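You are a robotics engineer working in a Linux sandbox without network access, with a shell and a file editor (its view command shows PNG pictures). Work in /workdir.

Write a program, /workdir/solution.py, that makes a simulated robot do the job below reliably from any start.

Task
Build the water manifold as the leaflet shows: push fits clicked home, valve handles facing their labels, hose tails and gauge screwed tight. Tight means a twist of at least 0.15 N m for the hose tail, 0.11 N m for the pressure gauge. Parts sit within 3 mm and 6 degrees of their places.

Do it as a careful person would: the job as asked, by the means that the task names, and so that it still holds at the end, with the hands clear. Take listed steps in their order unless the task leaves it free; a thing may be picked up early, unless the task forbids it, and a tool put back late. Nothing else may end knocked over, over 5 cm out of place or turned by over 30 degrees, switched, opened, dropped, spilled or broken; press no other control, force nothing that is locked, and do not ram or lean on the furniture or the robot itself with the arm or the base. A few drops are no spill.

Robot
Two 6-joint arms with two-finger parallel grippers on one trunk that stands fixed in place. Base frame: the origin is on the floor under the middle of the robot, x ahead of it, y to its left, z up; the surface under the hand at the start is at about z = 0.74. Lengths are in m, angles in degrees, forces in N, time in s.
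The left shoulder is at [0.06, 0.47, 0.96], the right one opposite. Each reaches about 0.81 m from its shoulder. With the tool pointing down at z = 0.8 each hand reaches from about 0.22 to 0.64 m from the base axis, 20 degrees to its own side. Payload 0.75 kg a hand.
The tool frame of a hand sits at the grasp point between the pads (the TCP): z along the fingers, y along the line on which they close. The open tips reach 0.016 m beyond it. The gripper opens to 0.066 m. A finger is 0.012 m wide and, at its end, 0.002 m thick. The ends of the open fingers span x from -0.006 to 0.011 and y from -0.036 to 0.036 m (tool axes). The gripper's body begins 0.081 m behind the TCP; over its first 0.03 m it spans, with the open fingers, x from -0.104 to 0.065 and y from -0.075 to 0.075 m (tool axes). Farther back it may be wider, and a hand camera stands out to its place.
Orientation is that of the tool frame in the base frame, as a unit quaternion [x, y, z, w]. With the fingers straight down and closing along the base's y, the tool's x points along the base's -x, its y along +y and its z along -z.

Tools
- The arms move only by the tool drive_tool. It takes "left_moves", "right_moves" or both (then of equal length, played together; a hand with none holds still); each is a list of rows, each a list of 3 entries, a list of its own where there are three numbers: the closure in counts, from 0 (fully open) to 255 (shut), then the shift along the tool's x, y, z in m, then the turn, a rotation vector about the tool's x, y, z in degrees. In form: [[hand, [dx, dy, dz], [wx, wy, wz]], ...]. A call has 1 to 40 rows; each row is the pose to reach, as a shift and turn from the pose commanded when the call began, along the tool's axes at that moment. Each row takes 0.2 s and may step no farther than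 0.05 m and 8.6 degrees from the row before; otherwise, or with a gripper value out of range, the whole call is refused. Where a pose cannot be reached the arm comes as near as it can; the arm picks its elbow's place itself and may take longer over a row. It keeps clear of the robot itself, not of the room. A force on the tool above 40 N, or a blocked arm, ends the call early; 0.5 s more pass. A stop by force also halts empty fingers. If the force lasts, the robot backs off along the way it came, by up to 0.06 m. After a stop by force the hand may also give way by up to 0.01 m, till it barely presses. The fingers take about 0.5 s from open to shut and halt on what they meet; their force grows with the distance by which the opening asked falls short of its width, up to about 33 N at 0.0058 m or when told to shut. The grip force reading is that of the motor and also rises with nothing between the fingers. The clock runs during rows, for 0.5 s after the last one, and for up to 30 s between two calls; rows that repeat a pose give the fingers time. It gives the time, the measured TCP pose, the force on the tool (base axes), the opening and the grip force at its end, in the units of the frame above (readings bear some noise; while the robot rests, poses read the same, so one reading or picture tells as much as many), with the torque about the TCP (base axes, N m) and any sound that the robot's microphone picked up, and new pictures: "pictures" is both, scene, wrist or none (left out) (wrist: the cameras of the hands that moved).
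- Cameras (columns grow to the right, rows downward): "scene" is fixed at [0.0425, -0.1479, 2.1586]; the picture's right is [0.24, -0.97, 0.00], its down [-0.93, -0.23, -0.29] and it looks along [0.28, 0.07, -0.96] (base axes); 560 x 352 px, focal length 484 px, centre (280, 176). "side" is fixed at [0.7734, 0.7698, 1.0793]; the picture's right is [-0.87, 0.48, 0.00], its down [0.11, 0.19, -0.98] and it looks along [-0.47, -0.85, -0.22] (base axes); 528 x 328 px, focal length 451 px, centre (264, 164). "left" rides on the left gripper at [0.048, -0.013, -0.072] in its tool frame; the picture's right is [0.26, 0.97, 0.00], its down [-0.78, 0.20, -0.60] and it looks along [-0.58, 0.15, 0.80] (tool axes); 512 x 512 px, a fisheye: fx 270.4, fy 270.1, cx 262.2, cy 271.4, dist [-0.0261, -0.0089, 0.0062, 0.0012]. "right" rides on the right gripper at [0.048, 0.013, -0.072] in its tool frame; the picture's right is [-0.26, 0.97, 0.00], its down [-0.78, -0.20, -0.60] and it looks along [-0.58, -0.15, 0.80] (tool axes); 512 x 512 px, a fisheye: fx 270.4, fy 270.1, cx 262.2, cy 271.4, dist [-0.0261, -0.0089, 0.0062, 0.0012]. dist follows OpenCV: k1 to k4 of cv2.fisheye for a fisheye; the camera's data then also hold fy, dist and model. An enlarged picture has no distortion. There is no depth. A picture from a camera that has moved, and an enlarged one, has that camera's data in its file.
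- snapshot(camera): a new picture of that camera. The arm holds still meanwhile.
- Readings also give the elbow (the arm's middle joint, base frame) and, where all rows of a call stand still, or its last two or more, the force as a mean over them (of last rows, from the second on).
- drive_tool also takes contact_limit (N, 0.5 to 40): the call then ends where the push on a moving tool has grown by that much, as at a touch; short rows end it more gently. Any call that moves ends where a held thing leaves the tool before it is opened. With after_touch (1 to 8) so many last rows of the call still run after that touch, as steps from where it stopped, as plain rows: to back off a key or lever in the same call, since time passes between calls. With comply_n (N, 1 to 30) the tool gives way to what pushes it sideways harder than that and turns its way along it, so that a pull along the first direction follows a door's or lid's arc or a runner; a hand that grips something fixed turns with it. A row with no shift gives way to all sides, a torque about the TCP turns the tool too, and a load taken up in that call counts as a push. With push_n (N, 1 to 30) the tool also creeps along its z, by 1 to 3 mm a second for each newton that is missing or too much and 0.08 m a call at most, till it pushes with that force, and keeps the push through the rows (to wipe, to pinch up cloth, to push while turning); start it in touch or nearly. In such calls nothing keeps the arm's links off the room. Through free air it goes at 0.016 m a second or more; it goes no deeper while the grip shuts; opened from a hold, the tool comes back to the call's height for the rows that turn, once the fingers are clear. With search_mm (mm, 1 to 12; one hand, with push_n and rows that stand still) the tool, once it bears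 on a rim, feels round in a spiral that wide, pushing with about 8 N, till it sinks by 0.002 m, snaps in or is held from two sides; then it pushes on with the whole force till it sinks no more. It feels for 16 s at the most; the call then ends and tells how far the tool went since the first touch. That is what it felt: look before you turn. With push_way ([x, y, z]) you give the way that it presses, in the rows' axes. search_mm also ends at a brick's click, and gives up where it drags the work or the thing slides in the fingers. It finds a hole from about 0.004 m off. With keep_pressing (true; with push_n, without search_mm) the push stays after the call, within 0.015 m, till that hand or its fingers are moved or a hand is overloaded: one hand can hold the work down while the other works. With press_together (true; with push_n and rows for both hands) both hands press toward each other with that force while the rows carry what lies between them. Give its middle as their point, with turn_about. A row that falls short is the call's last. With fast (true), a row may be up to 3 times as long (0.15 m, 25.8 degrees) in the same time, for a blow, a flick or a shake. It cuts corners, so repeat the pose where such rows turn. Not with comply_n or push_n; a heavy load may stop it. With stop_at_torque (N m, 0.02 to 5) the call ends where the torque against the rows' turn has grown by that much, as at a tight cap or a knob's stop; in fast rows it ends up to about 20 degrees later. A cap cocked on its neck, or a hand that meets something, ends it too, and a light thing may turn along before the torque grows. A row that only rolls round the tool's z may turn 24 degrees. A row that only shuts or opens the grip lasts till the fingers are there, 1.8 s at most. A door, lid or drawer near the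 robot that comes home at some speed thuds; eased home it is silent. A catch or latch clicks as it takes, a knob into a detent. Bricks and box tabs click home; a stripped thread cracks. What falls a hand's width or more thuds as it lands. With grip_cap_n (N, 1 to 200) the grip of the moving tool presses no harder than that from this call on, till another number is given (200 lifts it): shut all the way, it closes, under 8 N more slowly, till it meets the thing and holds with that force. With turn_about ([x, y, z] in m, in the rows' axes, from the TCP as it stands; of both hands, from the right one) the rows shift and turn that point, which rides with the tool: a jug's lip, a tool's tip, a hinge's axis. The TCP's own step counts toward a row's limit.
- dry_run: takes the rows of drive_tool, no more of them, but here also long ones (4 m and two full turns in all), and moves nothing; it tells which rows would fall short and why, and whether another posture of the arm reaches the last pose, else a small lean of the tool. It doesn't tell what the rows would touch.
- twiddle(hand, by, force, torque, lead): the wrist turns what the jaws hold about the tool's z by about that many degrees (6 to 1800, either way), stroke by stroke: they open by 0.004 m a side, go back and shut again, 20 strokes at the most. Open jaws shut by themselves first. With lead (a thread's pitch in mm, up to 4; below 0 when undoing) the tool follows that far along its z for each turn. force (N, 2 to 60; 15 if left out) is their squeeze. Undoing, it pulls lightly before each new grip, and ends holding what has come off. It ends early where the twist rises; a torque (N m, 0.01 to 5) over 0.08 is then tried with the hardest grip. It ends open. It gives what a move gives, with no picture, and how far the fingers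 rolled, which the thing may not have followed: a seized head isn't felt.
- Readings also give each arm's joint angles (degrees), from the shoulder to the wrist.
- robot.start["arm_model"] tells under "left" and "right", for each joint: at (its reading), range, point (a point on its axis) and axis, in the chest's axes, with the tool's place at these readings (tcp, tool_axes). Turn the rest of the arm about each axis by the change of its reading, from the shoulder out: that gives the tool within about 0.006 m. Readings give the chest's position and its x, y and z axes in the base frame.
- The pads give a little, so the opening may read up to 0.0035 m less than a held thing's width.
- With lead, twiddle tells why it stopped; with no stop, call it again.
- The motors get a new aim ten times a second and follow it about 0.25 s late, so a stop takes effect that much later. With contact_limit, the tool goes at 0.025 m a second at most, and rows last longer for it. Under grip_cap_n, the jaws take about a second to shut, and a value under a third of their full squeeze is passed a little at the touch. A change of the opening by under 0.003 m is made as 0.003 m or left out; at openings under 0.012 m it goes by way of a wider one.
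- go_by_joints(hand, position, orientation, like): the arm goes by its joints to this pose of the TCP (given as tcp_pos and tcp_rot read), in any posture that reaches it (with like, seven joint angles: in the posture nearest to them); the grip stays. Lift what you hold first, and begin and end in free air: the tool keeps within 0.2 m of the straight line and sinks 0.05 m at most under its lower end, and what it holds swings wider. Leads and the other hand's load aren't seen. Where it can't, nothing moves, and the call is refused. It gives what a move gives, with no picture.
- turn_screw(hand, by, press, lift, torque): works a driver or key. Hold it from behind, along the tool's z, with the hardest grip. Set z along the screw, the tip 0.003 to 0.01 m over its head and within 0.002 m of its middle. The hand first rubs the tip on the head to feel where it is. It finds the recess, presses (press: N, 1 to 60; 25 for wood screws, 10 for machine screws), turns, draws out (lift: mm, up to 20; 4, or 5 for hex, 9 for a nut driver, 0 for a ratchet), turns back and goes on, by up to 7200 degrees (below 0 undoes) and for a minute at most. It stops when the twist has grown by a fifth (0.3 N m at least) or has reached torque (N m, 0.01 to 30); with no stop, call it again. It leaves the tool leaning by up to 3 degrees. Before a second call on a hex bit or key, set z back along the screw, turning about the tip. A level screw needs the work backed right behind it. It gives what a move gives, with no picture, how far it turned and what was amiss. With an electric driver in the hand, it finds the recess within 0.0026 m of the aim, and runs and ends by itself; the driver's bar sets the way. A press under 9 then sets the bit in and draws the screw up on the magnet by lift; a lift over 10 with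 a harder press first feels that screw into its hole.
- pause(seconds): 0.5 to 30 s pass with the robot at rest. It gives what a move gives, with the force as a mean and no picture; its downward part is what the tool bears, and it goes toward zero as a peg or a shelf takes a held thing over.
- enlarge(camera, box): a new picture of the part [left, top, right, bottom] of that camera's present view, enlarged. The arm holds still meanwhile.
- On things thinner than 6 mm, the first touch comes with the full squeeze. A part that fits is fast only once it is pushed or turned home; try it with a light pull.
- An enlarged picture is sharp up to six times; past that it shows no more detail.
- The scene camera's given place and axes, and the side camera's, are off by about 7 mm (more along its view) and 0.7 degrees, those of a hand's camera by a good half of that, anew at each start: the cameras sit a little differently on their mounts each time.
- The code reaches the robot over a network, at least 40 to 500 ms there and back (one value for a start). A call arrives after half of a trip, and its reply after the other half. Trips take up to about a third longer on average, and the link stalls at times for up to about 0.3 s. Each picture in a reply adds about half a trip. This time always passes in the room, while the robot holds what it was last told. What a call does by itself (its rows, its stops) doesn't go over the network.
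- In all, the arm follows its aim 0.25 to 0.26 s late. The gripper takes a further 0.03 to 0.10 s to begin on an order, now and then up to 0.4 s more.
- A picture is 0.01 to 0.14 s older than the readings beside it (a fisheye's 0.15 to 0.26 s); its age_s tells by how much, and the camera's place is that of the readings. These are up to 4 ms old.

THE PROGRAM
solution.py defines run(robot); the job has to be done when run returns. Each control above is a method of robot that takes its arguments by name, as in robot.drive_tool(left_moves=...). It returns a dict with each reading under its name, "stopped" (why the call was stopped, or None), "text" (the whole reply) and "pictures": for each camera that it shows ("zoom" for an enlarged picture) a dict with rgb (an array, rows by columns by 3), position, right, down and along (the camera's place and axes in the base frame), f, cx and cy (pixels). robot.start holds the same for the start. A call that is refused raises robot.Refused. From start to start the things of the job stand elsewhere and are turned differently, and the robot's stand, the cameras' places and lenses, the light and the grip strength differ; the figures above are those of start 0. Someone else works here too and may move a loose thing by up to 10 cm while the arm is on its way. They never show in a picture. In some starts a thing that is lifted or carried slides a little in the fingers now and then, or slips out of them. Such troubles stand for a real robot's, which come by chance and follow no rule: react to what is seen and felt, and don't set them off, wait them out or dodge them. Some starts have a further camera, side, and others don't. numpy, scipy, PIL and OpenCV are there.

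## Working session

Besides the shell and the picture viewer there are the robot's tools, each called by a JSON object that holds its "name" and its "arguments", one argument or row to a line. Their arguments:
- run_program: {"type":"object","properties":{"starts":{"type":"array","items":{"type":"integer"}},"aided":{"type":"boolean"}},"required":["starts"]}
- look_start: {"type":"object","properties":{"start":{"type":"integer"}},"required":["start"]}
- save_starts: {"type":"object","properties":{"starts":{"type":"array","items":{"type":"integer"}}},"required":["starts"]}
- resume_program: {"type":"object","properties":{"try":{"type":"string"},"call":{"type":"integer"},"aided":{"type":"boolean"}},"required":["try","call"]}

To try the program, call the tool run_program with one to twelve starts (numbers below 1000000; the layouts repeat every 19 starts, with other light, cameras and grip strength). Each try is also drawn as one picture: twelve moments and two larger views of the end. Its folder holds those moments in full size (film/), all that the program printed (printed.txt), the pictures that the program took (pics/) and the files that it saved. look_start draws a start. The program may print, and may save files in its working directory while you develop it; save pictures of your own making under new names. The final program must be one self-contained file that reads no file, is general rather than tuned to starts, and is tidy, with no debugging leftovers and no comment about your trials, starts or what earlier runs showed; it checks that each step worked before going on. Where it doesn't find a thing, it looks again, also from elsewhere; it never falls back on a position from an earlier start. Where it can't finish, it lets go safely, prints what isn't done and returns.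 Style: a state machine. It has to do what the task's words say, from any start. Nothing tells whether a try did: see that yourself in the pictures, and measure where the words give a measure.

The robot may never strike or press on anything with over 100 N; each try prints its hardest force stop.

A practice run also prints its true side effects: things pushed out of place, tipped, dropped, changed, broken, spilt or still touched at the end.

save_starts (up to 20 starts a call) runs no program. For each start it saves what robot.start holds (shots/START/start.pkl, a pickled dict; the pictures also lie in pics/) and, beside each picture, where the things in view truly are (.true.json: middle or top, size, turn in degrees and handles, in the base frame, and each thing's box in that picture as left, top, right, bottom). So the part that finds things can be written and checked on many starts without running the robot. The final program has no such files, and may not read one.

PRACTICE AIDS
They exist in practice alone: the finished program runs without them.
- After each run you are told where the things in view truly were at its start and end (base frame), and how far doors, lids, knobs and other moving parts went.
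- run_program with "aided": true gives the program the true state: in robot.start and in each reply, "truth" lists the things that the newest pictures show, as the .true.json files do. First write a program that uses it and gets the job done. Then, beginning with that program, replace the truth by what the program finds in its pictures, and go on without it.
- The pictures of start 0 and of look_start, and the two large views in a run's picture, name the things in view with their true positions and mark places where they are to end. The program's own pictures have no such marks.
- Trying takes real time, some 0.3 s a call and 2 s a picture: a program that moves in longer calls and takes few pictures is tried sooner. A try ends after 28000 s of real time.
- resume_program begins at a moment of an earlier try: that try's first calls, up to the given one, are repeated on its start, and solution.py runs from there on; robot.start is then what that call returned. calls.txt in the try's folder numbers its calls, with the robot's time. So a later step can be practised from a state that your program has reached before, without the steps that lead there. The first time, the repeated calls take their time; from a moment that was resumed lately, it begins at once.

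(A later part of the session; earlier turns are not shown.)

```bash
cd /workdir; cat src/70_hands.py
```

```text
# ------------------------------------------------------------------------------------ looking
PARKED = np.array([84.0, -40, 128, 0, 88, 0])
LEAST_SHARE, GOOD_SHARE = 0.35, 0.6         # of a part's edges, for it to count as seen, and as seen beyond doubt


class Eyes:
    """Measures through the cameras of the hands, and keeps track of what a hand holds."""

    def __init__(self, robot, plan):
        self.robot, self.plan, self.arms = robot, plan, plan.arms
        self.held = self.in_hand = None     # the part in a hand, and its pose in the tool's frame

    def find_mount(self, arm):
        """Where the hand camera really sits, from where it sees the open finger tips.

        The brighter of two pictures, pixel by pixel, leaves little but the fingers dark."""
        picture = dict(arm.grip(WIDEST, 200, hold=1, pictures='wrist')['pictures'][arm.side])
        if self.robot.start[arm.side + '_opening'] > WIDEST - MM and arm.side in self.robot.start['pictures']:
            picture['rgb'] = np.maximum(picture['rgb'], self.robot.start['pictures'][arm.side]['rgb'])
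        view = View(picture)
        stated = inv(view.stated) @ forward(arm.side, arm.q)
        tips = finger_solids(WIDEST, FINGER[:2], 0)
        starts = [search([view], tips, shift(z=k * 0.006) @ stated, spread(3, 0.1, inv(stated))) for k in range(-2, 3)]
        fits = [refine([view], tips, stated, spread(4, 0.3, inv(stated)), start=start) for start in starts]
        arm.mount = max(fits, key=lambda fit: fit.share).T
        log('mount', arm.side, [round(fit.share, 2) for fit in fits], show(inv(stated) @ arm.mount))  #dev

    def fixed(self, *spared):
        """The solids of the board, with the bodies of the parts that are fast on it."""
        return BOARD + [p.solids[0].moved(p.T) for p in self.plan.parts if p.state == 'fast' and p not in spared]

    def scenery(self, seen, *spared):
        """What a camera that sees the board at that pose may see besides the fixed solids."""
        parts = [p for p in self.plan.parts if p not in spared and p is not self.held]
        return [(TABLE, seen)] + [(p.solids[p.state == 'fast':], seen @ p.T) for p in parts]

    def around(self, arm, *spared):
        """The same for a hand's camera, with the fingers and what they hold."""
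        bodies = self.scenery(inv(arm.camera()), *spared) + [(finger_solids(arm.opening), arm.mount)]
        if self.held and self.held not in spared:
            bodies.append((self.held.solids, arm.mount @ self.in_hand))
        return bodies

    def evidence(self, arm, view, *spared):
        seen = inv(arm.camera())
        evidence = Evidence(view, seen, [(self.fixed(*spared) + TRIM, seen)] + self.around(arm, *spared), arm.tint)
        arm.tint = evidence.tint
        return evidence

    def fit(self, arm, view, part, T, doubt):
        """Fits a part that is expected at T on the board; gives its pose there and the fit."""
        seen = inv(arm.camera())
        fit = align([view], part.solids, seen @ T, doubt, self.around(arm, part) + [(self.fixed(part), seen)])
        return arm.camera() @ fit.T, fit

    def look(self, arm):
        """Takes a picture once the arm is at rest, and corrects the arm's calibration by the board in it."""
        if arm.side not in arm.reply.get('pictures', {}):
            arm.send([arm.command] * 2, pictures='wrist')
        view = View(arm.reply['pictures'][arm.side])
        doubt = 2 * arm.board_doubt() + spread(1.5, 0.5, arm.tool())
        at_hand = adjoint(inv(arm.tool())) @ doubt @ adjoint(inv(arm.tool())).T
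        unsure = np.trace(at_hand[:3, :3]) > (4.5 * MM) ** 2
        for method in (refine, align)[int(unsure):]:
            fit = method([view], self.fixed(), inv(arm.camera()), doubt, self.around(arm))
            log('    look', arm.side, method.__name__, round(fit.share, 2), round(fit.count), show(inv(arm.tool()) @ arm.camera() @ fit.T @ arm.tool()))  #dev
            if fit.share > 0.55 and fit.count > 60:
                arm.calibrate(fit)
                break
        return view

    def close_up(self, arm, view, points, margin):
        """An enlarged picture of some points on the board, with a margin around them."""
        seen = apply(inv(arm.camera()), np.reshape(points, (-1, 3)))
        uv, reach = view.project(seen), view.f * margin / norm(seen, axis=1)[:, None]
        low, high = (uv - reach).min(0), (uv + reach).max(0)
        half = np.clip((high - low).max() / 2, 45, 150)
        corner = np.clip((low + high) / 2 - half, 0, view.size - 2 * half)
        box = np.r_[corner, corner + 2 * half].round().astype(int).tolist()
        return View(self.robot.enlarge(camera=arm.side, box=box)['pictures']['zoom'])

    def locate(self, arm, part):
        """Corrects a resting part's pose by a close look, or forgets the part if it is not there."""
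        kind, view = part.kind, self.look(arm)
        for _ in range(3):
            before = part.middle
            close = self.evidence(arm, self.close_up(arm, view, before, kind.size + 0.015), part)
            guesses = [part.T, *part.others] + [kind.reversed(part.T)] * (kind.family == 'riser')
            poses, share = close.judge(kind, [guesses], 4)
            log('locate', kind.name, close.table, round(close.cover(kind, poses[0]), 2), show(inv(shift(*before)) @ poses[0] @ inv(part.T) @ shift(*before)))  #dev
            if share < GOOD_SHARE:
                options = [close.measure(kind, close.scan(kind, seed)) for seed in close.seeds(kind)[:2]]
                poses, share = close.judge(kind, [[poses[0]] + [found[0] for found, _ in options]], 2)
                log('  again', close.table, round(close.cover(kind, poses[0]), 2), show(inv(shift(*before)) @ poses[0] @ inv(part.T) @ shift(*before)))  #dev
            note_fit(self, arm, close.view, part, part.T, poses[0], share)  #dev
            if share < LEAST_SHARE or (share + close.cover(kind, poses[0]) < 0.45 and not part.is_aloft):
                break
            swapped = part.tried and poses[0][:3, 2] @ part.T[:3, 2] < 0
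            part.T, part.others = kind.reversed(poses[0]) if swapped else poses[0], ()
            tell(arm, part)  #dev
            if norm(part.middle - before) < 0.008:
                return
        self.plan.parts.remove(part)
        self.plan.mirages.append(part)
        raise Trouble(f'the {kind.name} is not where it was seen')

    def see_held(self, arm, view, mm, degrees):
        """Measures how the held part sits between the fingers; it may have slid there."""
        part, T = self.held, arm.tool() @ self.in_hand
        close, fits = self.close_up(arm, view, apply(T, part.kind.corners), 0.008), []
        for mm, degrees, discount in ((mm, degrees, 0), (6, 14, 0.06)):
            doubt = spread([mm, 0.5, mm], [1, degrees, 1], inv(self.in_hand))
            found, fit = self.fit(arm, close, part, T, doubt + spread(0, [0, 0, degrees * (not part.kind.is_round)]))
            log('held', part.kind.name, round(fit.share, 2), round(fit.count), show(inv(arm.tool()) @ found @ inv(self.in_hand)))  #dev
            fits.append((fit.share - discount, found))
            if fit.share > GOOD_SHARE + 0.1:
                break
        share, found = max(fits, key=lambda option: option[0])
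        note_fit(self, arm, close, part, T, found, share)  #dev
        if share < LEAST_SHARE:
            raise Trouble(f'the {part.kind.name} is not seen in the hand')
        self.in_hand = inv(arm.tool()) @ found

    def see_manifold(self, arm, view, point, reach=0.03):
        """How far from its nominal place this arm now finds a point of the manifold, and the close-up of it."""
        close = self.close_up(arm, view, point, reach)
        doubt = arm.board_doubt() + spread(0.7, 0.1, shift(*point))
        fit = refine([view, close], self.fixed(), inv(arm.camera()), doubt, self.around(arm), reaches=(6, 3))
        log('    shift', round(fit.share, 2), round(fit.count), ((apply(arm.camera() @ fit.T, point) - point) * 1000).round(1))  #dev
        if fit.share < LEAST_SHARE:
            raise Trouble('the manifold is not where it was seen')
        return shift(*apply(arm.camera() @ fit.T, point) - point), close

    def see_standing(self, arm, part, goal):
        """Measures a part that stands in or near its place; gives its pose and whether it showed beyond doubt."""
        kind = part.kind
        moved, close = self.see_manifold(arm, self.look(arm), part.middle, kind.size + 0.008)
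        T = moved @ upright_to(part.T, shift(*goal[:2, 3], part.T[2, 3]))
        evidence = self.evidence(arm, close, part)
        if not kind.is_round:
            T = T @ rz(max(np.arange(-180, 180, 6.0), key=lambda a: evidence.handle(kind, T @ rz(a)) - abs(a) / 400))
        options = [self.fit(arm, close, part, T, spread([1, 1, 2.5], [1.5, 1.5, 5]))]
        if kind is WASHER:
            askew = sorted((T @ wedged for wedged in WEDGED), key=lambda T: -evidence.ring(T)[0])[:5]
            options += [self.fit(arm, close, part, T, spread(1.5, 8, shift(*kind.middle))) for T in askew]
            log('  rings', [(round(fit.share, 2), *np.round(evidence.ring(T), 2)) for T, fit in options])  #dev
            options = [(T, fit) for T, fit in options if evidence.ring(T)[1] > 0.7]
        if not options:
            return None, False
        found, fit = max(options, key=lambda option: option[1].share + (kind is WASHER and evidence.ring(option[0])[0]))
        sure = fit.share > 0.55
        if not kind.is_round:
            sure = sure and fit.cov[5, 5] < rad(0.5) ** 2 and evidence.handle(kind, found) > 0.1
        log('  standing', kind.name, [round(fit.share, 2)], sure, 0 if kind.is_round else round(evidence.handle(kind, found), 2), show(inv(goal) @ inv(moved) @ found), deg(np.sqrt(fit.cov[5, 5])).round(2))  #dev
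        note_fit(self, arm, close, part, T, found, fit.share)  #dev
        tell(arm, part)  #dev
        return (inv(moved) @ found, sure) if fit.share > LEAST_SHARE else (None, False)


# ----------------------------------------------------------------------------------- handling
Stroke = collections.namedtuple('Stroke', 'arm axis tool width opening angle')


class Hands(Eyes):
    """Moves the arms among the parts, and the parts with them."""

    def __init__(self, robot, plan):
        super().__init__(robot, plan)
        self.width = None       # of the grip on the held part
        self.way_back = None    # the tool's pose and joints at which to be rid of it

    def travel(self, arm, q):
        """Takes an arm to joint angles by a free path, with the other arm out of the way."""
        if not np.isfinite(q).all():
            raise Trouble(f'the {arm.side} arm cannot reach there')
        if q is not PARKED:
            self.park(*(other for other in self.arms if other is not arm))
        for stop in self.plan.path(arm, q, [part_spheres(self.held.kind, self.in_hand)] if self.held else []):
            if self.held:
                arm.glide(stop)
            else:
                arm.go(stop)

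    def park(self, *arms):
        for arm in arms:
            if np.abs(arm.q - PARKED).max() > 5:
                self.travel(arm, PARKED)

    def go_and_look(self, arms, target, azimuth, lean, distance):
        """Points the best placed of the arms' cameras at a target; gives that arm and its view."""
        views = [self.plan.viewpoint(arm, target, azimuth, lean, distance) for arm in arms]
        (cost, q), arm = min(zip(views, arms), key=lambda option: option[0][0])
        if np.isinf(cost):
            return None, None
        self.travel(arm, q)
        if arm.mount is None:
            self.find_mount(arm)
        return arm, self.look(arm)

    def approach(self, arm, tool, q, opening):
        """Brings the open fingers before a grip."""
        self.travel(arm, arm.joints(backed_off(tool), q[4] < 0))
        arm.grip(opening, 200, hold=1, pictures='wrist')

    @staticmethod
    def reach(arm, tool):
        """Moves the open fingers in around a part."""
        arm.line(tool @ shift(z=-0.03))
        arm.line(tool, pace=0.005, wrench=np.zeros(6), contact_limit=20)
        if norm(arm.tool()[:3, 3] - tool[:3, 3]) > 0.007:
            raise Trouble(f'something is in the way of the {arm.side} hand')
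        miss = arm.settle(np.zeros(3), tool[:3, 3], 1.2 * MM, 0 if arm.reply['stopped'] else 2)
        log('   reach miss', (miss * 1000).round(1), 'lean', angle_between(tool[:3, 2], [0, 0, -1]).round(), arm.q.round())  #dev

    @staticmethod
    def clasp(arm, kind, width):
        """Shuts the fingers on a part."""
        arm.grip(0, kind.squeeze, hold=1)
        if not -0.007 < arm.opening - width < 0.003:
            raise Trouble(f'the fingers did not close on the {kind.name}')

    @staticmethod
    def withdraw(arm, opening):
        """Opens the fingers and backs away along them."""
        arm.grip(opening, 200, hold=1)
        arm.line(backed_off(arm.tool()), pace=0.014, hold=2, pictures='wrist')

    def pick(self, arm, part, place, fitting):
        """Takes a part with a grip that suits the place it is bound for, and lifts it.

        Gives False if a close look shows that it lies otherwise, so that there is no such grip."""
        kind, near = part.kind, None
        for _ in range(5):
            grip = self.plan.grip(arm, part, place, fitting, near)
            if grip is None:
                return False
            tool, q, self.width, opening = grip
            if near is not None and np.abs(q - near).max() < 20:
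                break
            self.approach(arm, tool, q, opening)
            self.locate(arm, part)
            near = q
        else:
            raise Trouble(f'the {kind.name} looks different from each side')
        if abs(arm.opening - opening) > 2 * MM:
            arm.grip(opening)
        self.reach(arm, tool)
        self.clasp(arm, kind, self.width)
        log('pick', kind.name, arm.side, 'width', self.width, arm.opening, arm.reply[arm.side + '_finger_force'])  #dev
        self.held, self.in_hand, self.way_back, part.state = part, inv(tool) @ part.T, (tool, q), 'held'
        if kind is WASHER:
            across, squash = self.in_hand[1, :3] * [1, 1, 0], 0.9 * max(1 - arm.opening / self.width, 0)
            part.solids = [WASHER.solids[0].moved(pose(np.eye(3) - squash * np.outer(across, across), (0, 0, 0)))]
        arm.line(lifted(arm.tool()), pace=0.015, hold=2, pictures='wrist')
        try:
            self.see_held(arm, self.look(arm), 3, 6)
        except Trouble:     # it may have been propped up in an odd way, and would be so again
            self.way_back = self.plan.refuge(arm, part, tool, self.width) or self.way_back
            raise
        return True

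    def carry(self, arm, place, height, fitting=False):
        """Brings the held part over a place; gives the tool's pose there and how wide to open."""
        cost, tool, q, opening = self.plan.placing(arm, self.held, self.in_hand, self.width, place, fitting)
        if np.isinf(cost):
            raise Trouble(f'the {self.held.kind.name} cannot be held at its place')
        self.travel(arm, arm.joints(lifted(tool), q[4] < 0))
        arm.line(shift(z=height) @ tool, hold=2, pictures='wrist')
        return tool, opening

    def let_go(self, arm, opening, state, T):
        part = self.held
        part.T, part.state, part.solids, self.held = T, state, part.kind.solids, None
        self.withdraw(arm, opening)

    def lower(self, arm, T, opening):
        """Lets the held part down till it rests at T, and leaves it there."""
        low = shift(z=-0.3 * MM) @ T
        arm.line(low @ inv(self.in_hand), pace=0.005)
        miss = arm.settle(self.in_hand[:3, 3], low[:3, 3], MM, 2)
        log('set down', (miss * 1000).round(1), arm.force.round(1))  #dev
        self.let_go(arm, opening, 'loose', T)

    def set_down(self, arm, place):
        part = self.held
        tool, opening = self.carry(arm, place, 0.015)
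        self.see_held(arm, self.look(arm), 1.5, 3)
        self.lower(arm, upright_to(tool @ self.in_hand, place), opening)
        self.locate(arm, part)

    def put_back(self, arm):
        """Lays the held part down as it was taken."""
        tool, q = self.way_back
        self.travel(arm, arm.joints(lifted(tool), q[4] < 0))
        corners = apply(tool @ self.in_hand, self.held.kind.corners)
        rise = np.clip((ground(corners[:, :2], -2 * MM) - corners[:, 2]).max(), 0, 0.02)
        self.lower(arm, shift(z=rise) @ tool @ self.in_hand, open_width(self.width, FINGER_GAPS[1]))

    def offer(self, arm, goal, height, carrier):
        """Holds the part over the mouth of its place, which lies so high over the goal and may be a carrier's.

        Gives the part's pose at the goal as this arm finds it, the mouth's offset and how wide to open there."""
        tool, opening = self.carry(arm, goal, height + 0.008, True)
        view = self.look(arm)
        self.see_held(arm, view, 1.5, 3)
        moved, close = self.see_manifold(arm, view, goal[:3, 3] + [0, 0, height - 0.012])
        aside = np.zeros(2)
        if carrier:
            socket = inv(carrier.T) @ shift(*carrier.T[:2, 3], SOCKET_TOP * MM)
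            found, fit = self.fit(arm, close, carrier, moved @ carrier.T, spread(0.3, [1, 1, 0.5], socket))
            aside = (apply(found @ inv(carrier.T), carrier.mouth) - apply(moved, carrier.mouth))[:2] * (fit.share > 0.5)
            log('    carrier', round(fit.share, 2), (aside * 1000).round(1))  #dev
        return upright_to(tool @ self.in_hand, moved @ goal), aside, opening

    def enter(self, arm, place, height, depth):
        """Lines the held part up so high over a place, and lowers it by the depth."""
        arm.line(shift(z=height + 0.003) @ place @ inv(self.in_hand), pace=0.004)
        arm.settle(self.in_hand[:3, 3], place[:3, 3] + [0, 0, height + 0.002], 0.8 * MM, 3)
        state(arm, self, place, 'offered')  #dev
        arm.line(shift(z=height - depth) @ place @ inv(self.in_hand), pace=0.003)
        state(arm, self, place, 'lowered')  #dev

    def height(self, arm, place):
        return (arm.tool() @ self.in_hand)[2, 3] - place[2, 3]

    @staticmethod
    def bearing_down(arm, axis, force):
        """The wrench about the TCP of a push down an upright axis."""
        return np.r_[0, 0, -force, np.cross(axis[:3, 3] - arm.tool()[:3, 3], [0, 0, -force])]

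    def push(self, arm, place, force):
        """Pushes the held part a step down toward its place, with about that force."""
        tool = shift(z=self.height(arm, place) - 0.003) @ place @ inv(self.in_hand)
        arm.follow([arm.joints(tool)], hold=1, wrench=self.bearing_down(arm, place, force))
        state(arm, self, place, f'push {force}')  #dev
        if arm.opening < self.width / 2 and 'snap' not in arm.heard:
            raise Trouble(f'the {self.held.kind.name} slipped out of the fingers')

    @staticmethod
    def ease(arm):
        """Takes the push off, and leaves the hand where it is."""
        arm.way *= 0.3
        arm.follow([arm.q], wrench=np.zeros(6))

    def take_standing(self, part, angle):
        """Puts open fingers around a part on the manifold, to turn it by the angle or a part of it."""
        stroke = self.plan.stroke(part, angle)
        if stroke is None:
            raise Trouble(f'no grip to turn the {part.kind.name}')
        arm, tool, q, width, opening, angle = stroke
        self.approach(arm, tool, q, opening)
        moved = self.see_manifold(arm, self.look(arm), part.middle - [0, 0, 0.012])[0]
        self.reach(arm, moved @ tool)
        log('  stroke', arm.side, 'width', width, 'angle', round(angle, 1))  #dev
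        return Stroke(arm, moved @ part.T, moved @ tool, width, opening, angle)

    @staticmethod
    def swing(stroke, start, end, pace=6.5, **options):
        """Turns the hand about the stroke's axis from one angle to another; gives the angle reached."""
        arm, axis, tool = stroke[:3]
        angles = np.linspace(start, end, int(abs(end - start) / pace) + 2)[1:]
        arm.follow(arm.joints(axis @ rz(angles) @ inv(axis) @ tool), **options)
        middle = (start + end) / 2
        return middle + wrap(heading((arm.tool() @ inv(tool))[:3, 0]) - middle)

    def turn_pressing(self, stroke, angle, force, steps=1, **options):
        """Swings the hand in so many steps while it bears down with that force.

        Gives the angle reached, and the moment about the axis in the later steps (infinity if its rise stopped them)."""
        arm, ends, moments = stroke.arm, np.linspace(0, angle, steps + 1), []
        for start, end in zip(ends, ends[1:]):
            turned = self.swing(stroke, start, end, wrench=self.bearing_down(arm, stroke.axis, force), **options)
            stopped = arm.reply['stopped']
            if stopped and 'torque' not in stopped:
                raise Trouble(f'the {arm.side} arm was {stopped}')
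            if stopped:
                return turned, np.inf
            moments.append(arm.torque[2] + np.cross(arm.tool()[:3, 3] - stroke.axis[:3, 3], arm.force)[2])
        log(f'  turned {turned:.1f} of {angle:.1f} F{force} Fz {arm.force[2]:.0f}', np.round(moments, 2), show(inv(stroke.axis @ rz(turned)) @ arm.tool() @ inv(stroke.tool) @ stroke.axis), arm.opening)  #dev
        return turned, np.mean(moments[steps // 2:])

    def friction(self, stroke, angle, **options):
        """The moment that the joints' friction alone makes when the open hand swings so."""
        turned, moment = self.turn_pressing(stroke, angle, 0, **options)
        self.swing(stroke, turned, 0)
        return moment

    def wrench_on(self, stroke, kind, angle, force, **options):
        """Grips, bears down, turns and lets go; gives the angle turned and the moment."""
        arm = stroke.arm
        self.clasp(arm, kind, stroke.width)
        for share in (0.5, 1) if force > 10 else ():
            stroke = stroke._replace(tool=shift(z=-0.5 * MM) @ stroke.tool)
            self.swing(stroke, 0, 0, hold=1, wrench=self.bearing_down(arm, stroke.axis, share * force))
        turned, moment = self.turn_pressing(stroke, angle, force, **options)
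        if np.isfinite(moment):
            self.ease(arm)
        arm.grip(stroke.opening, 200, hold=1)
        return turned, moment
```

```bash
cd /workdir; sed -n 1,250p src/80_builder.py
```

```text
# -------------------------------------------------------------------------- the state machine
# A thread's pitch and its turn to the seat; the push, the twist and the stroke that make it tight.
Thread = collections.namedtuple('Thread', 'pitch turn force tight proof')
THREADS = {TAIL: Thread(1.9 * MM, 1130, 27, 0.15, 7.5), GAUGE: Thread(1.34 * MM, 1080, 20, 0.11, 25)}
SEATED = 0.1            # this much twist shows that the thread no longer runs free
TWIST_MARGIN = 0.025    # for the scatter in a measured twist
MOST_TWIST = 0.5
PROOF_STEPS = 6         # of a tightening stroke, each with a reading of the twist
WIND_UP = 2             # the hand gives by this angle before the twist is on the part
PUSHES = (6, 12, 18, 24, 28, 32, 35, 38)
HANDLE_LEAD = 2         # a valve is set this far ahead, since screwing its hose tail on drags it back
HANDLE_PLAY = 5         # and it is set anew before it has been dragged back this far
THREAD_DRAG = 0.003     # the share of a free thread's turn that the valve may follow
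WASHER_DROP = 6 * MM    # a washer's seat lies so deep that the fingers let it go this far above
MOST_TROUBLES, MOST_PICKS, MOST_PROOFS = 12, 16, 10     # for one place in the manifold


class Slot:
    """A place in the manifold and its part: where that ends (goal), where the hand brings it (target),
    and where it stands before it is screwed down (perch)."""

    def __init__(self, kind, below=None, socket=0):
        self.kind, self.below = kind, below
        top = below.goal @ shift(z=below.kind.length) if below else shift(*np.array([SOCKET_X, socket, SOCKET_TOP]) * MM)
        self.goal = top @ shift(z=-kind.seat)
        self.target = self.goal @ shift(z=WASHER_DROP * (kind is WASHER)) @ rz(HANDLE_LEAD * (kind in VALVES))
        thread = THREADS.get(kind)
        self.perch = shift(z=thread.pitch * thread.turn / 360 if thread else 0) @ self.goal
        self.part, self.done = None, False
        self.visited = False        # whether a part has been handled here since the last look
        self.proofs = []            # the twist that each tightening stroke has put on the part
        self.turned = self.troubles = self.picks = self.tries = 0

    @property
    def name(self):
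        return self.kind.name + (f' on the {self.valve.kind.name}' if self.valve and self.valve is not self else '')

    @property
    def valve(self):
        return self if self.kind in VALVES else self.below and self.below.valve

    @property
    def is_seated(self):
        return bool(self.proofs) and self.proofs[-1] >= SEATED

    @property
    def is_tight(self):
        """Whether one stroke was tight by a margin, or two were tight at all."""
        excess = np.array(self.proofs) - THREADS[self.kind].tight
        return (excess >= TWIST_MARGIN).any() or (excess >= 0).sum() >= 2

    @property
    def is_overturned(self):
        """Whether the part has been screwed on for longer than it can take to get it tight."""
        return self.turned > THREADS[self.kind].turn + 400 or len(self.proofs) > MOST_PROOFS

    def holds(self, part):
        return part.kind is self.kind and norm(part.middle - apply(self.goal, self.kind.middle)) < 0.025


def leaflet_steps():
    """The slots, grouped by the steps of the leaflet."""
    risers = [Slot(kind, socket=y) for kind, y in zip(RISERS + [ADAPTOR], SOCKET_Y)]
    valves = [Slot(kind, riser) for kind, riser in zip(VALVES, risers)]
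    washers = [Slot(WASHER, valve) for valve in valves]
    tails = [Slot(TAIL, washer) for washer in reversed(washers)]
    return [risers, valves, washers, tails, [Slot(GAUGE, risers[-1])]]


class Builder:
    """Each state is a method that does one thing, checks it and gives the next state.

    A state that goes wrong raises Trouble, which leads to the state recover."""

    def __init__(self, robot):
        self.robot = robot
        self.arms = [Arm(robot, side, shift(0.5, 0, TABLE_HEIGHT)) for side in SHOULDER]
        self.plan = Planner(self.arms)
        self.hands = Hands(robot, self.plan)
        self.steps = leaflet_steps()
        self.slots = [slot for step in self.steps for slot in step]
        self.slot, self.leg = self.slots[0], None
        self.arm = None             # the arm that stands before the slot
        self.stroke = None          # the grip to screw with
        self.friction = 0           # what its joints add to the twist as read
        self.leeway = np.inf        # how much farther it may drag the valve below along
        self.leaflet = None         # the leaflet's pose
        self.sightings = {}         # the board's pose in the frame of each fixed camera
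        self.vetted = set()         # loose parts that can still be taken when their turn comes

    def run(self):
        state = self.start
        while state:
            log('##', state.__name__, self.slot.name)  #dev
            try:
                state = state()
            except (Trouble, self.robot.Refused, ValueError, IndexError) as trouble:
                print(f'{self.slot.name}: {trouble}')
                log('TROUBLE', trouble if isinstance(trouble, Trouble) else traceback.format_exc())  #dev
                self.slot.troubles += 1
                state = self.recover if self.slot.troubles < MOST_TROUBLES + 3 else None
        undone = [slot.name for slot in self.slots if not slot.done]
        print('Not done: ' + ', '.join(undone) if undone else 'The manifold is built.')

    def loose(self):
        return [part for part in self.plan.parts if part.state == 'loose']

    def missing(self):
        """The kinds of the parts whose whereabouts are not known, one entry for each."""
        counts = collections.Counter(slot.kind for slot in self.slots)
        return list((counts - collections.Counter(part.kind for part in self.plan.parts)).elements())

    # ------------------------------------------------------------------------ finding things
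    def start(self):
        for arm in self.arms:
            arm.go(PARKED)
        return self.survey

    def survey(self):
        """Finds the board, the leaflet and the loose parts with a fixed camera."""
        self.hands.park(*self.arms)
        for camera in (name for name in ('scene', 'side') if name in self.robot.start['pictures']):
            view = View(self.robot.snapshot(camera=camera)['pictures'][camera])
            seen = find_board(view)
            if seen is not None:
                break
        else:
            raise Trouble('the board is not seen')
        sharp = stitched_view(self.robot, camera, view, seen)
        seen = refine([sharp], BOARD, seen, spread(2, 0.2), [(TABLE, seen)], pitch=6).T
        self.follow_board(camera, level_board(view, seen))
        evidence = Evidence(sharp, seen, [(self.hands.fixed() + TRIM, seen)] + self.hands.scenery(seen, *self.loose()))
        self.leaflet = evidence.leaflet()
        self.plan.leaflet = [box((0, 30), (-215, 215), (-10, 305)).moved(self.leaflet)]
        self.take_stock(evidence, self.loose(), self.plan.mirages)
        log('survey', len(self.plan.parts), 'missing', [kind.name for kind in self.missing()])  #dev
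        return self.calibrate if any(arm.mount is None for arm in self.arms) else self.choose

    def take_stock(self, evidence, doubted, mirages=()):
        """Forgets those of the doubted parts that should show and do not, and finds what is missing."""
        evidence.explain([cuboid(*LEAFLET, 'paper')], self.leaflet)
        for part in doubted:
            if part.is_aloft or evidence.hides(part.kind, part.T) > 0.35 or evidence.cover(part.kind, part.T) > 0.4:
                evidence.explain(part.solids, part.T)
            else:
                self.plan.parts.remove(part)
        self.plan.parts += evidence.parts(self.missing(), mirages)

    def follow_board(self, camera, board):
        """Lets the arms know where the board is, or how it has slid since this camera last saw it."""
        slide = inv(self.sightings.get(camera, board)) @ board
        log('board', board[:2, 3].round(3), show(slide))  #dev
        for arm in self.arms:
            arm.board = arm.board @ slide if self.sightings else board
            arm.cov[6:, 6:] += np.diag(untwist(slide) ** 2)
        self.sightings[camera] = board

    def calibrate(self):
        """Each arm looks at the board from three sides."""
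        for arm, side in zip(self.arms, (1, -1)):
            for target, azimuth, lean in (((-0.07, 0.18, 0.02), -20, 15), ((0.01, 0.08, 0.06), -10, 45),
                                          ((-0.03, 0.15, 0.02), -70, 30)):
                self.hands.go_and_look([arm], np.multiply(target, (1, side, 1)), azimuth * side, lean, 0.16)
            log('calibrated', arm.side, arm.offsets.round(2))  #dev
            if arm.mount is None:
                raise Trouble(f'the {arm.side} hand cannot look at the board')
        return self.choose

    def search(self):
        """Looks over the board through the hands' cameras for a part that the fixed camera does not show."""
        spots = list(itertools.product((0.11, -0.13), (0.12, -0.12, 0.35, -0.35)))
        for x, y in spots[::-1 if self.slot.troubles % 2 else 1]:
            arm, view = self.hands.go_and_look(self.arms, (x, y, 0.02), 0, 10, 0.2)
            if arm:
                near = [part for part in self.loose() if np.abs(part.middle[:2] - (x, y)).max() < 0.13]
                self.take_stock(self.hands.evidence(arm, view, *near), near)
                if any(part.kind is self.slot.kind for part in self.loose()):
                    return self.choose
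        self.slot.troubles += 3
        raise Trouble('it is nowhere to be seen')

    def look_in_place(self):
        """Looks whether a part that was last handled at its place has stayed there."""
        slot, part = self.slot, Part(self.slot.kind, self.slot.perch)
        self.plan.parts = [p for p in self.plan.parts if p.state != 'loose' or not slot.holds(p)]
        self.arm, _ = self.hands.go_and_look(self.arms, part.middle, 0, 50, 0.08)
        T, sure = self.hands.see_standing(self.arm, part, slot.goal) if self.arm else (None, False)
        slot.visited = False
        if sure:
            self.plan.parts.append(part)
            if slot.kind is WASHER or slot.kind in THREADS:
                slot.part, part.state = part, 'laid'
                return self.check_fit
            part.T = T
        return self.choose

    # ------------------------------------------------------------------------------ deciding
    def choose(self):
        """Picks the next place in the leaflet's order, and the next leg of a part's way to it."""
        step = next((step for step in self.steps if not all(slot.done for slot in step)), [])
        slots = [slot for slot in step if not slot.done and slot.troubles < MOST_TROUBLES and slot.picks < MOST_PICKS]
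        if not slots:
            return self.finish
        self.slot = slot = min(slots, key=lambda slot: slot.troubles // 3)
        self.arm = None
        if slot.part:
            return self.check_fit
        strays = [part for part in self.loose() if slot.holds(part)]
        if slot.visited and (strays or slot.kind in self.missing()):
            return self.look_in_place
        parts = strays or [part for part in self.loose() if part.kind is slot.kind and not part.is_aloft]
        parts.sort(key=lambda part: norm(part.middle - slot.goal[:3, 3]))
        if not parts:
            return self.search
        self.leg = self.early_leg() or self.next_leg(parts) or self.clearing_leg(parts)
        if not self.leg:
            self.plan.parts.remove(parts[0])
            raise Trouble('there is no way to take it')
        log('== leg', self.leg.part.kind.name, round(self.leg.cost, 1), self.leg.arm.side, self.leg.place is slot.target, (self.leg.part.middle * 1000).round(), (self.leg.place[:3, 3] * 1000).round())  #dev
        return self.pick

    def next_leg(self, parts):
        legs = []
        for part in parts:
            legs.append(self.plan.route(part, self.slot.target))
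            if legs[-1].cost < 5:
                break
        best = min(legs, key=lambda leg: leg.cost)
        return best if best.arm else None

    def last_slot(self, kind):
        return [slot for slot in self.slots if slot.kind is kind and not slot.part][-1]

    def early_leg(self):
        """Moves a part out from where the growing manifold would shut it in."""
        for part in self.loose():
            if part not in self.vetted and part.kind is not self.slot.kind:
                self.vetted.add(part)
                slot = self.last_slot(part.kind)
                later = [b.moved(s.goal) for s in self.slots[:self.slots.index(slot)] if not s.part for b in s.kind.blocks]
                now = self.plan.obstacles(part)
                then = self.plan.least_pick_cost(part, now + later)
                if then > 4.5 and then > self.plan.least_pick_cost(part, now) + 1.5:
                    leg = self.plan.route(part, slot.target, later=later)
                    if leg.arm:
                        self.vetted.remove(part)
                        return leg
        return None

    def clearing_leg(self, parts):
```

```bash
cd /workdir; sed -n 251,480p src/80_builder.py
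```

```text
        """Moves another loose part out of the way of one that is wanted."""
        for part in parts:
            near = sorted((p for p in self.loose() if p is not part and norm(p.middle - part.middle) < 0.2),
                          key=lambda p: norm(p.middle - part.middle))
            zone = [drum(0, 25, 90).moved(shift(*part.middle[:2]))]
            for spared in [[p] for p in near] + [near] * (len(near) > 1):
                if self.plan.route(part, self.slot.target, spared).arm:
                    for other in spared:
                        leg = self.plan.route(other, self.last_slot(other.kind).target, later=zone)
                        if leg.arm:
                            return leg
        return None

    # ------------------------------------------------------------------------- moving a part
    def pick(self):
        _, part, self.arm, place = self.leg
        self.slot.picks += 1
        self.slot.visited |= self.slot.holds(part)
        if not self.hands.pick(self.arm, part, place, place is self.slot.target):
            return self.choose
        if place is not self.slot.target:
            return self.set_down
        return self.drop_in if part.kind is WASHER else self.fit

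    def set_down(self):
        self.hands.set_down(self.arm, self.leg.place)
        return self.choose

    def fit(self):
        """Pushes the held part home till it snaps, or stands it on its thread."""
        hands, arm, slot, kind, part = self.hands, self.arm, self.slot, self.slot.kind, self.leg.part
        thread, carrier = THREADS.get(kind), (slot.valve if kind is TAIL else slot.below)
        for nudge in (0, 1.5 * MM, -1.5 * MM):
            place, aside, opening = hands.offer(arm, slot.target, kind.seat, carrier and carrier.part)
            mouth = shift(*aside + nudge * unit(place[:2, 3] - arm.camera()[:2, 3])) @ place
            slot.visited = True
            hands.enter(arm, mouth, kind.seat, 0.003 if kind is GAUGE else 0.007)
            arm.heard = ''
            for force in PUSHES if thread is None else (2, 4, 6):
                inside = hands.height(arm, place) < kind.seat - 0.004
                if 'snap' in arm.heard or (force > 24 and not inside):
                    break
                hands.push(arm, place if inside else mouth, force)
            hands.ease(arm)
            height = hands.height(arm, place)
            state(arm, hands, place, 'eased')  #dev
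            if 'snap' in arm.heard if thread is None else height < kind.seat - 2.5 * MM:
                slot.part, slot.turned, slot.proofs = part, 0, []
                hands.let_go(arm, opening, 'laid' if thread else 'fast', upright_to(arm.tool() @ hands.in_hand, slot.perch))
                return self.check_fit
            arm.line(lifted(place) @ inv(hands.in_hand), pace=0.004)
            if kind is RISERS[0] and height < 0.004:        # its band is so near its middle that its ends look alike
                hands.in_hand, part.tried = kind.reversed(hands.in_hand), True
                raise Trouble('it does not snap in with this end')
        raise Trouble('it does not go home')

    def drop_in(self):
        """Lets the held washer go in the valve's mouth, with the fingers just clear of the rim."""
        hands, arm, slot = self.hands, self.arm, self.slot
        height = min(WASHER_DROP + np.array([-1.5, 0, 1.5, 3]) * MM, key=lambda h: h / MM + self.plan.placing(
            arm, hands.held, hands.in_hand, hands.width, shift(z=h) @ slot.goal, True)[0])
        place, aside, opening = hands.offer(arm, shift(z=height) @ slot.goal, WASHER.seat - height, slot.below.part)
        slot.visited = True
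        hands.enter(arm, shift(*aside) @ place, WASHER.seat - height, WASHER.seat - height)
        arm.settle(hands.in_hand[:3, 3], place[:3, 3] + np.r_[aside, 0], 0.8 * MM, 3)
        state(arm, hands, shift(*aside) @ place, 'dropping')  #dev
        slot.part = hands.held
        hands.let_go(arm, opening, 'laid', slot.goal)
        return self.check_fit

    def check_fit(self):
        """Makes sure by a picture that the part stands in its place, and leads on to what it still needs."""
        slot, part = self.slot, self.slot.part
        T, slot.visited = self.inspect(), False
        if T is None and part.state == 'fast' and slot.troubles % 3 < 2:
            raise Trouble('it is not seen in its place')
        off = np.inf if T is None else norm(apply(T, part.kind.middle) - part.middle)
        if off > 0.006 or angle_between(T[:3, 2], [0, 0, 1]) > 10:
            slot.part, part.state = None, 'loose'
            if T is None:
                self.plan.parts.remove(part)
            else:
                part.T = T
            raise Trouble('it does not sit in its place')
        part.T = upright_to(T, part.T)
        if slot.kind in VALVES:
            return self.turn_valve
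        if slot.kind in THREADS:
            return self.take_thread
        slot.done = True
        return self.choose

    def inspect(self):
        """Measures the slot's part from where the arm is and, if in doubt, from in front; gives its pose or None."""
        slot, part = self.slot, self.slot.part
        T, sure = self.hands.see_standing(self.arm, part, slot.goal) if self.arm else (None, False)
        if T is not None and not part.kind.is_round and not sure:
            angle = heading(T[:3, 0])
            sure = abs(angle) > 20 and abs(wrap(angle - heading(part.T[:3, 0]))) < 15
        if T is None or not (sure or part.kind.is_round):
            arm, _ = self.hands.go_and_look(self.arms, part.middle, 25 * (slot.troubles % 3 - 1) * bool(slot.troubles), 50, 0.08)
            T = self.hands.see_standing(arm, part, slot.goal)[0] if arm else T
        return T

    # ---------------------------------------------------------------------------- turning it
    def turn_valve(self):
        """Turns a valve on its riser, unless its handle was just seen to face its label."""
        slot, part = self.slot, self.slot.part
        final = all(other.done for other in self.slots if other.valve is slot and other.kind is TAIL)
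        angle = wrap(HANDLE_LEAD * (not final) - heading(part.T[:3, 0]))
        if abs(angle) < (min(2.5 + slot.tries / 2, 5) if final else min(2 + slot.tries / 4, 3)):
            slot.done, slot.tries = True, 0
            return self.choose
        slot.tries += 1
        if slot.tries % 8 == 0:
            raise Trouble('its handle does not face its label')
        stroke = self.hands.take_standing(part, angle)
        part.T, self.arm = part.T @ rz(self.hands.wrench_on(stroke, part.kind, stroke.angle, 2)[0]), stroke.arm
        self.hands.withdraw(stroke.arm, stroke.opening)
        return self.check_fit

    def take_thread(self):
        """Puts a hand around the part that stands on its thread; valves that it may turn are looked at afterwards."""
        slot, thread = self.slot, THREADS[self.slot.kind]
        self.stroke = self.hands.take_standing(slot.part, -thread.turn)
        for valve in [slot.valve] if slot.valve else self.steps[1]:
            valve.done = False
        self.arm = self.stroke.arm
        self.friction = self.hands.friction(self.stroke, max(self.stroke.angle, -thread.proof), steps=PROOF_STEPS, pace=thread.proof / 10)
        self.leeway = HANDLE_PLAY + heading(slot.valve.part.T[:3, 0]) if slot.valve else np.inf
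        return self.tighten if slot.is_seated else self.screw

    def screw(self):
        """Makes a quick stroke, as long as the thread runs free."""
        free = THREADS[self.slot.kind].turn - 20 - self.slot.turned
        if free < 5 or np.isinf(self.twist(free, force=9, stop_at_torque=0.14)):
            return self.seat
        return self.screw

    def seat(self):
        """Makes a slow stroke, till the part meets its seat.

        Bearing down on the part keeps the push fit below it from turning along."""
        if self.slot.is_overturned or self.leeway < 1:
            return self.check_tight
        if self.twist(40, force=THREADS[self.slot.kind].force, pace=1.2, stop_at_torque=SEATED) < SEATED:
            return self.screw
        self.slot.proofs.append(SEATED)
        self.leeway -= 1
        return self.tighten

    def tighten(self):
        """Makes a short stroke and measures its twist, till the strokes have shown that the part is tight."""
        slot, thread = self.slot, THREADS[self.slot.kind]
        angle = min(thread.proof, self.leeway + WIND_UP)
        if slot.is_tight or slot.is_overturned or angle < 0.8 * thread.proof:
            return self.check_tight
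        twist = self.twist(angle, force=thread.force, steps=PROOF_STEPS, pace=angle / 10, stop_at_torque=MOST_TWIST)
        slot.proofs.append(min(twist, MOST_TWIST))
        self.leeway -= (angle - WIND_UP) * slot.is_seated
        return self.tighten if slot.is_seated else self.screw

    def twist(self, angle, **options):
        """Screws the part on by up to that angle and swings the open hand back.

        Gives the twist on the part toward the stroke's end, or infinity if its rise stopped the stroke."""
        slot, part, stroke = self.slot, self.slot.part, self.stroke
        turned, moment = self.hands.wrench_on(stroke, part.kind, max(stroke.angle, -angle), **options)
        slot.turned -= turned
        sunk = shift(z=max(turned / 360 * THREADS[part.kind].pitch, slot.goal[2, 3] - part.T[2, 3]))
        part.T, self.stroke = sunk @ part.T, stroke._replace(axis=sunk @ stroke.axis, tool=sunk @ stroke.tool)
        self.hands.swing(self.stroke, turned, 0)
        self.leeway -= THREAD_DRAG * abs(turned)
        log(f'  twist {moment - self.friction:.3f} friction {self.friction:.3f} total {slot.turned:.0f} leeway {self.leeway:.1f}')  #dev
        if 'truth' in self.robot.start and slot.turned > 1050:  #dev
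            stroke.arm.send([stroke.arm.command], pictures='wrist')  #dev
            tell(stroke.arm, part, f'total {slot.turned:.0f}')  #dev
        return moment - self.friction

    def check_tight(self):
        """Makes sure that the part has gone down its thread, and that it is tight or can still get so."""
        slot, part, thread = self.slot, self.slot.part, THREADS[self.slot.kind]
        self.hands.withdraw(self.arm, self.stroke.opening)
        T = self.inspect()
        if T is None:
            raise Trouble('it is not seen in its place')
        if T[2, 3] - slot.goal[2, 3] > 0.8 * thread.pitch * thread.turn / 360:
            slot.turned, slot.proofs, part.T = 0, [], upright_to(part.T, slot.perch)
            raise Trouble('its thread does not take')
        if slot.is_tight:
            print(f'{slot.name}: tight, with a twist of about {max(slot.proofs):.2f} N m')
            part.T, part.state, slot.done = slot.goal, 'fast', True
        elif slot.is_overturned:
            slot.turned, slot.proofs = thread.turn, []
            raise Trouble('it does not get tight')
        return self.choose

    # ------------------------------------------------------------------- trouble, and the end
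    def recover(self):
        """Puts a held part back and frees the hand, so that everything can be looked at anew."""
        hands = self.hands
        self.plan.regret()
        for arm in (arm for arm in self.arms if np.abs(arm.q - PARKED).max() > 5):
            part = hands.held
            if part and arm.opening > hands.width / 2:
                try:
                    hands.put_back(arm)
                    continue
                except Trouble as trouble:
                    print(f'The {part.kind.name} could not be put back: {trouble}')
            if hands.held:
                hands.held = None
                self.plan.parts.remove(part)
            arm.grip(min(arm.opening + 0.008, WIDEST), 200, hold=1)
            if clearance(arm.tool()[None], arm.opening, SUPPORTS + self.plan.obstacles())[0] < 0.015:
                away = backed_off(arm.tool())
                if np.isfinite(joint_cost(arm.joints(away))):
                    arm.line(away, pace=0.014)
        return self.survey if self.slot.troubles <= MOST_TROUBLES else self.choose

    def finish(self):
        self.hands.park(*self.arms)


def run(robot):
    Builder(robot).run()
```

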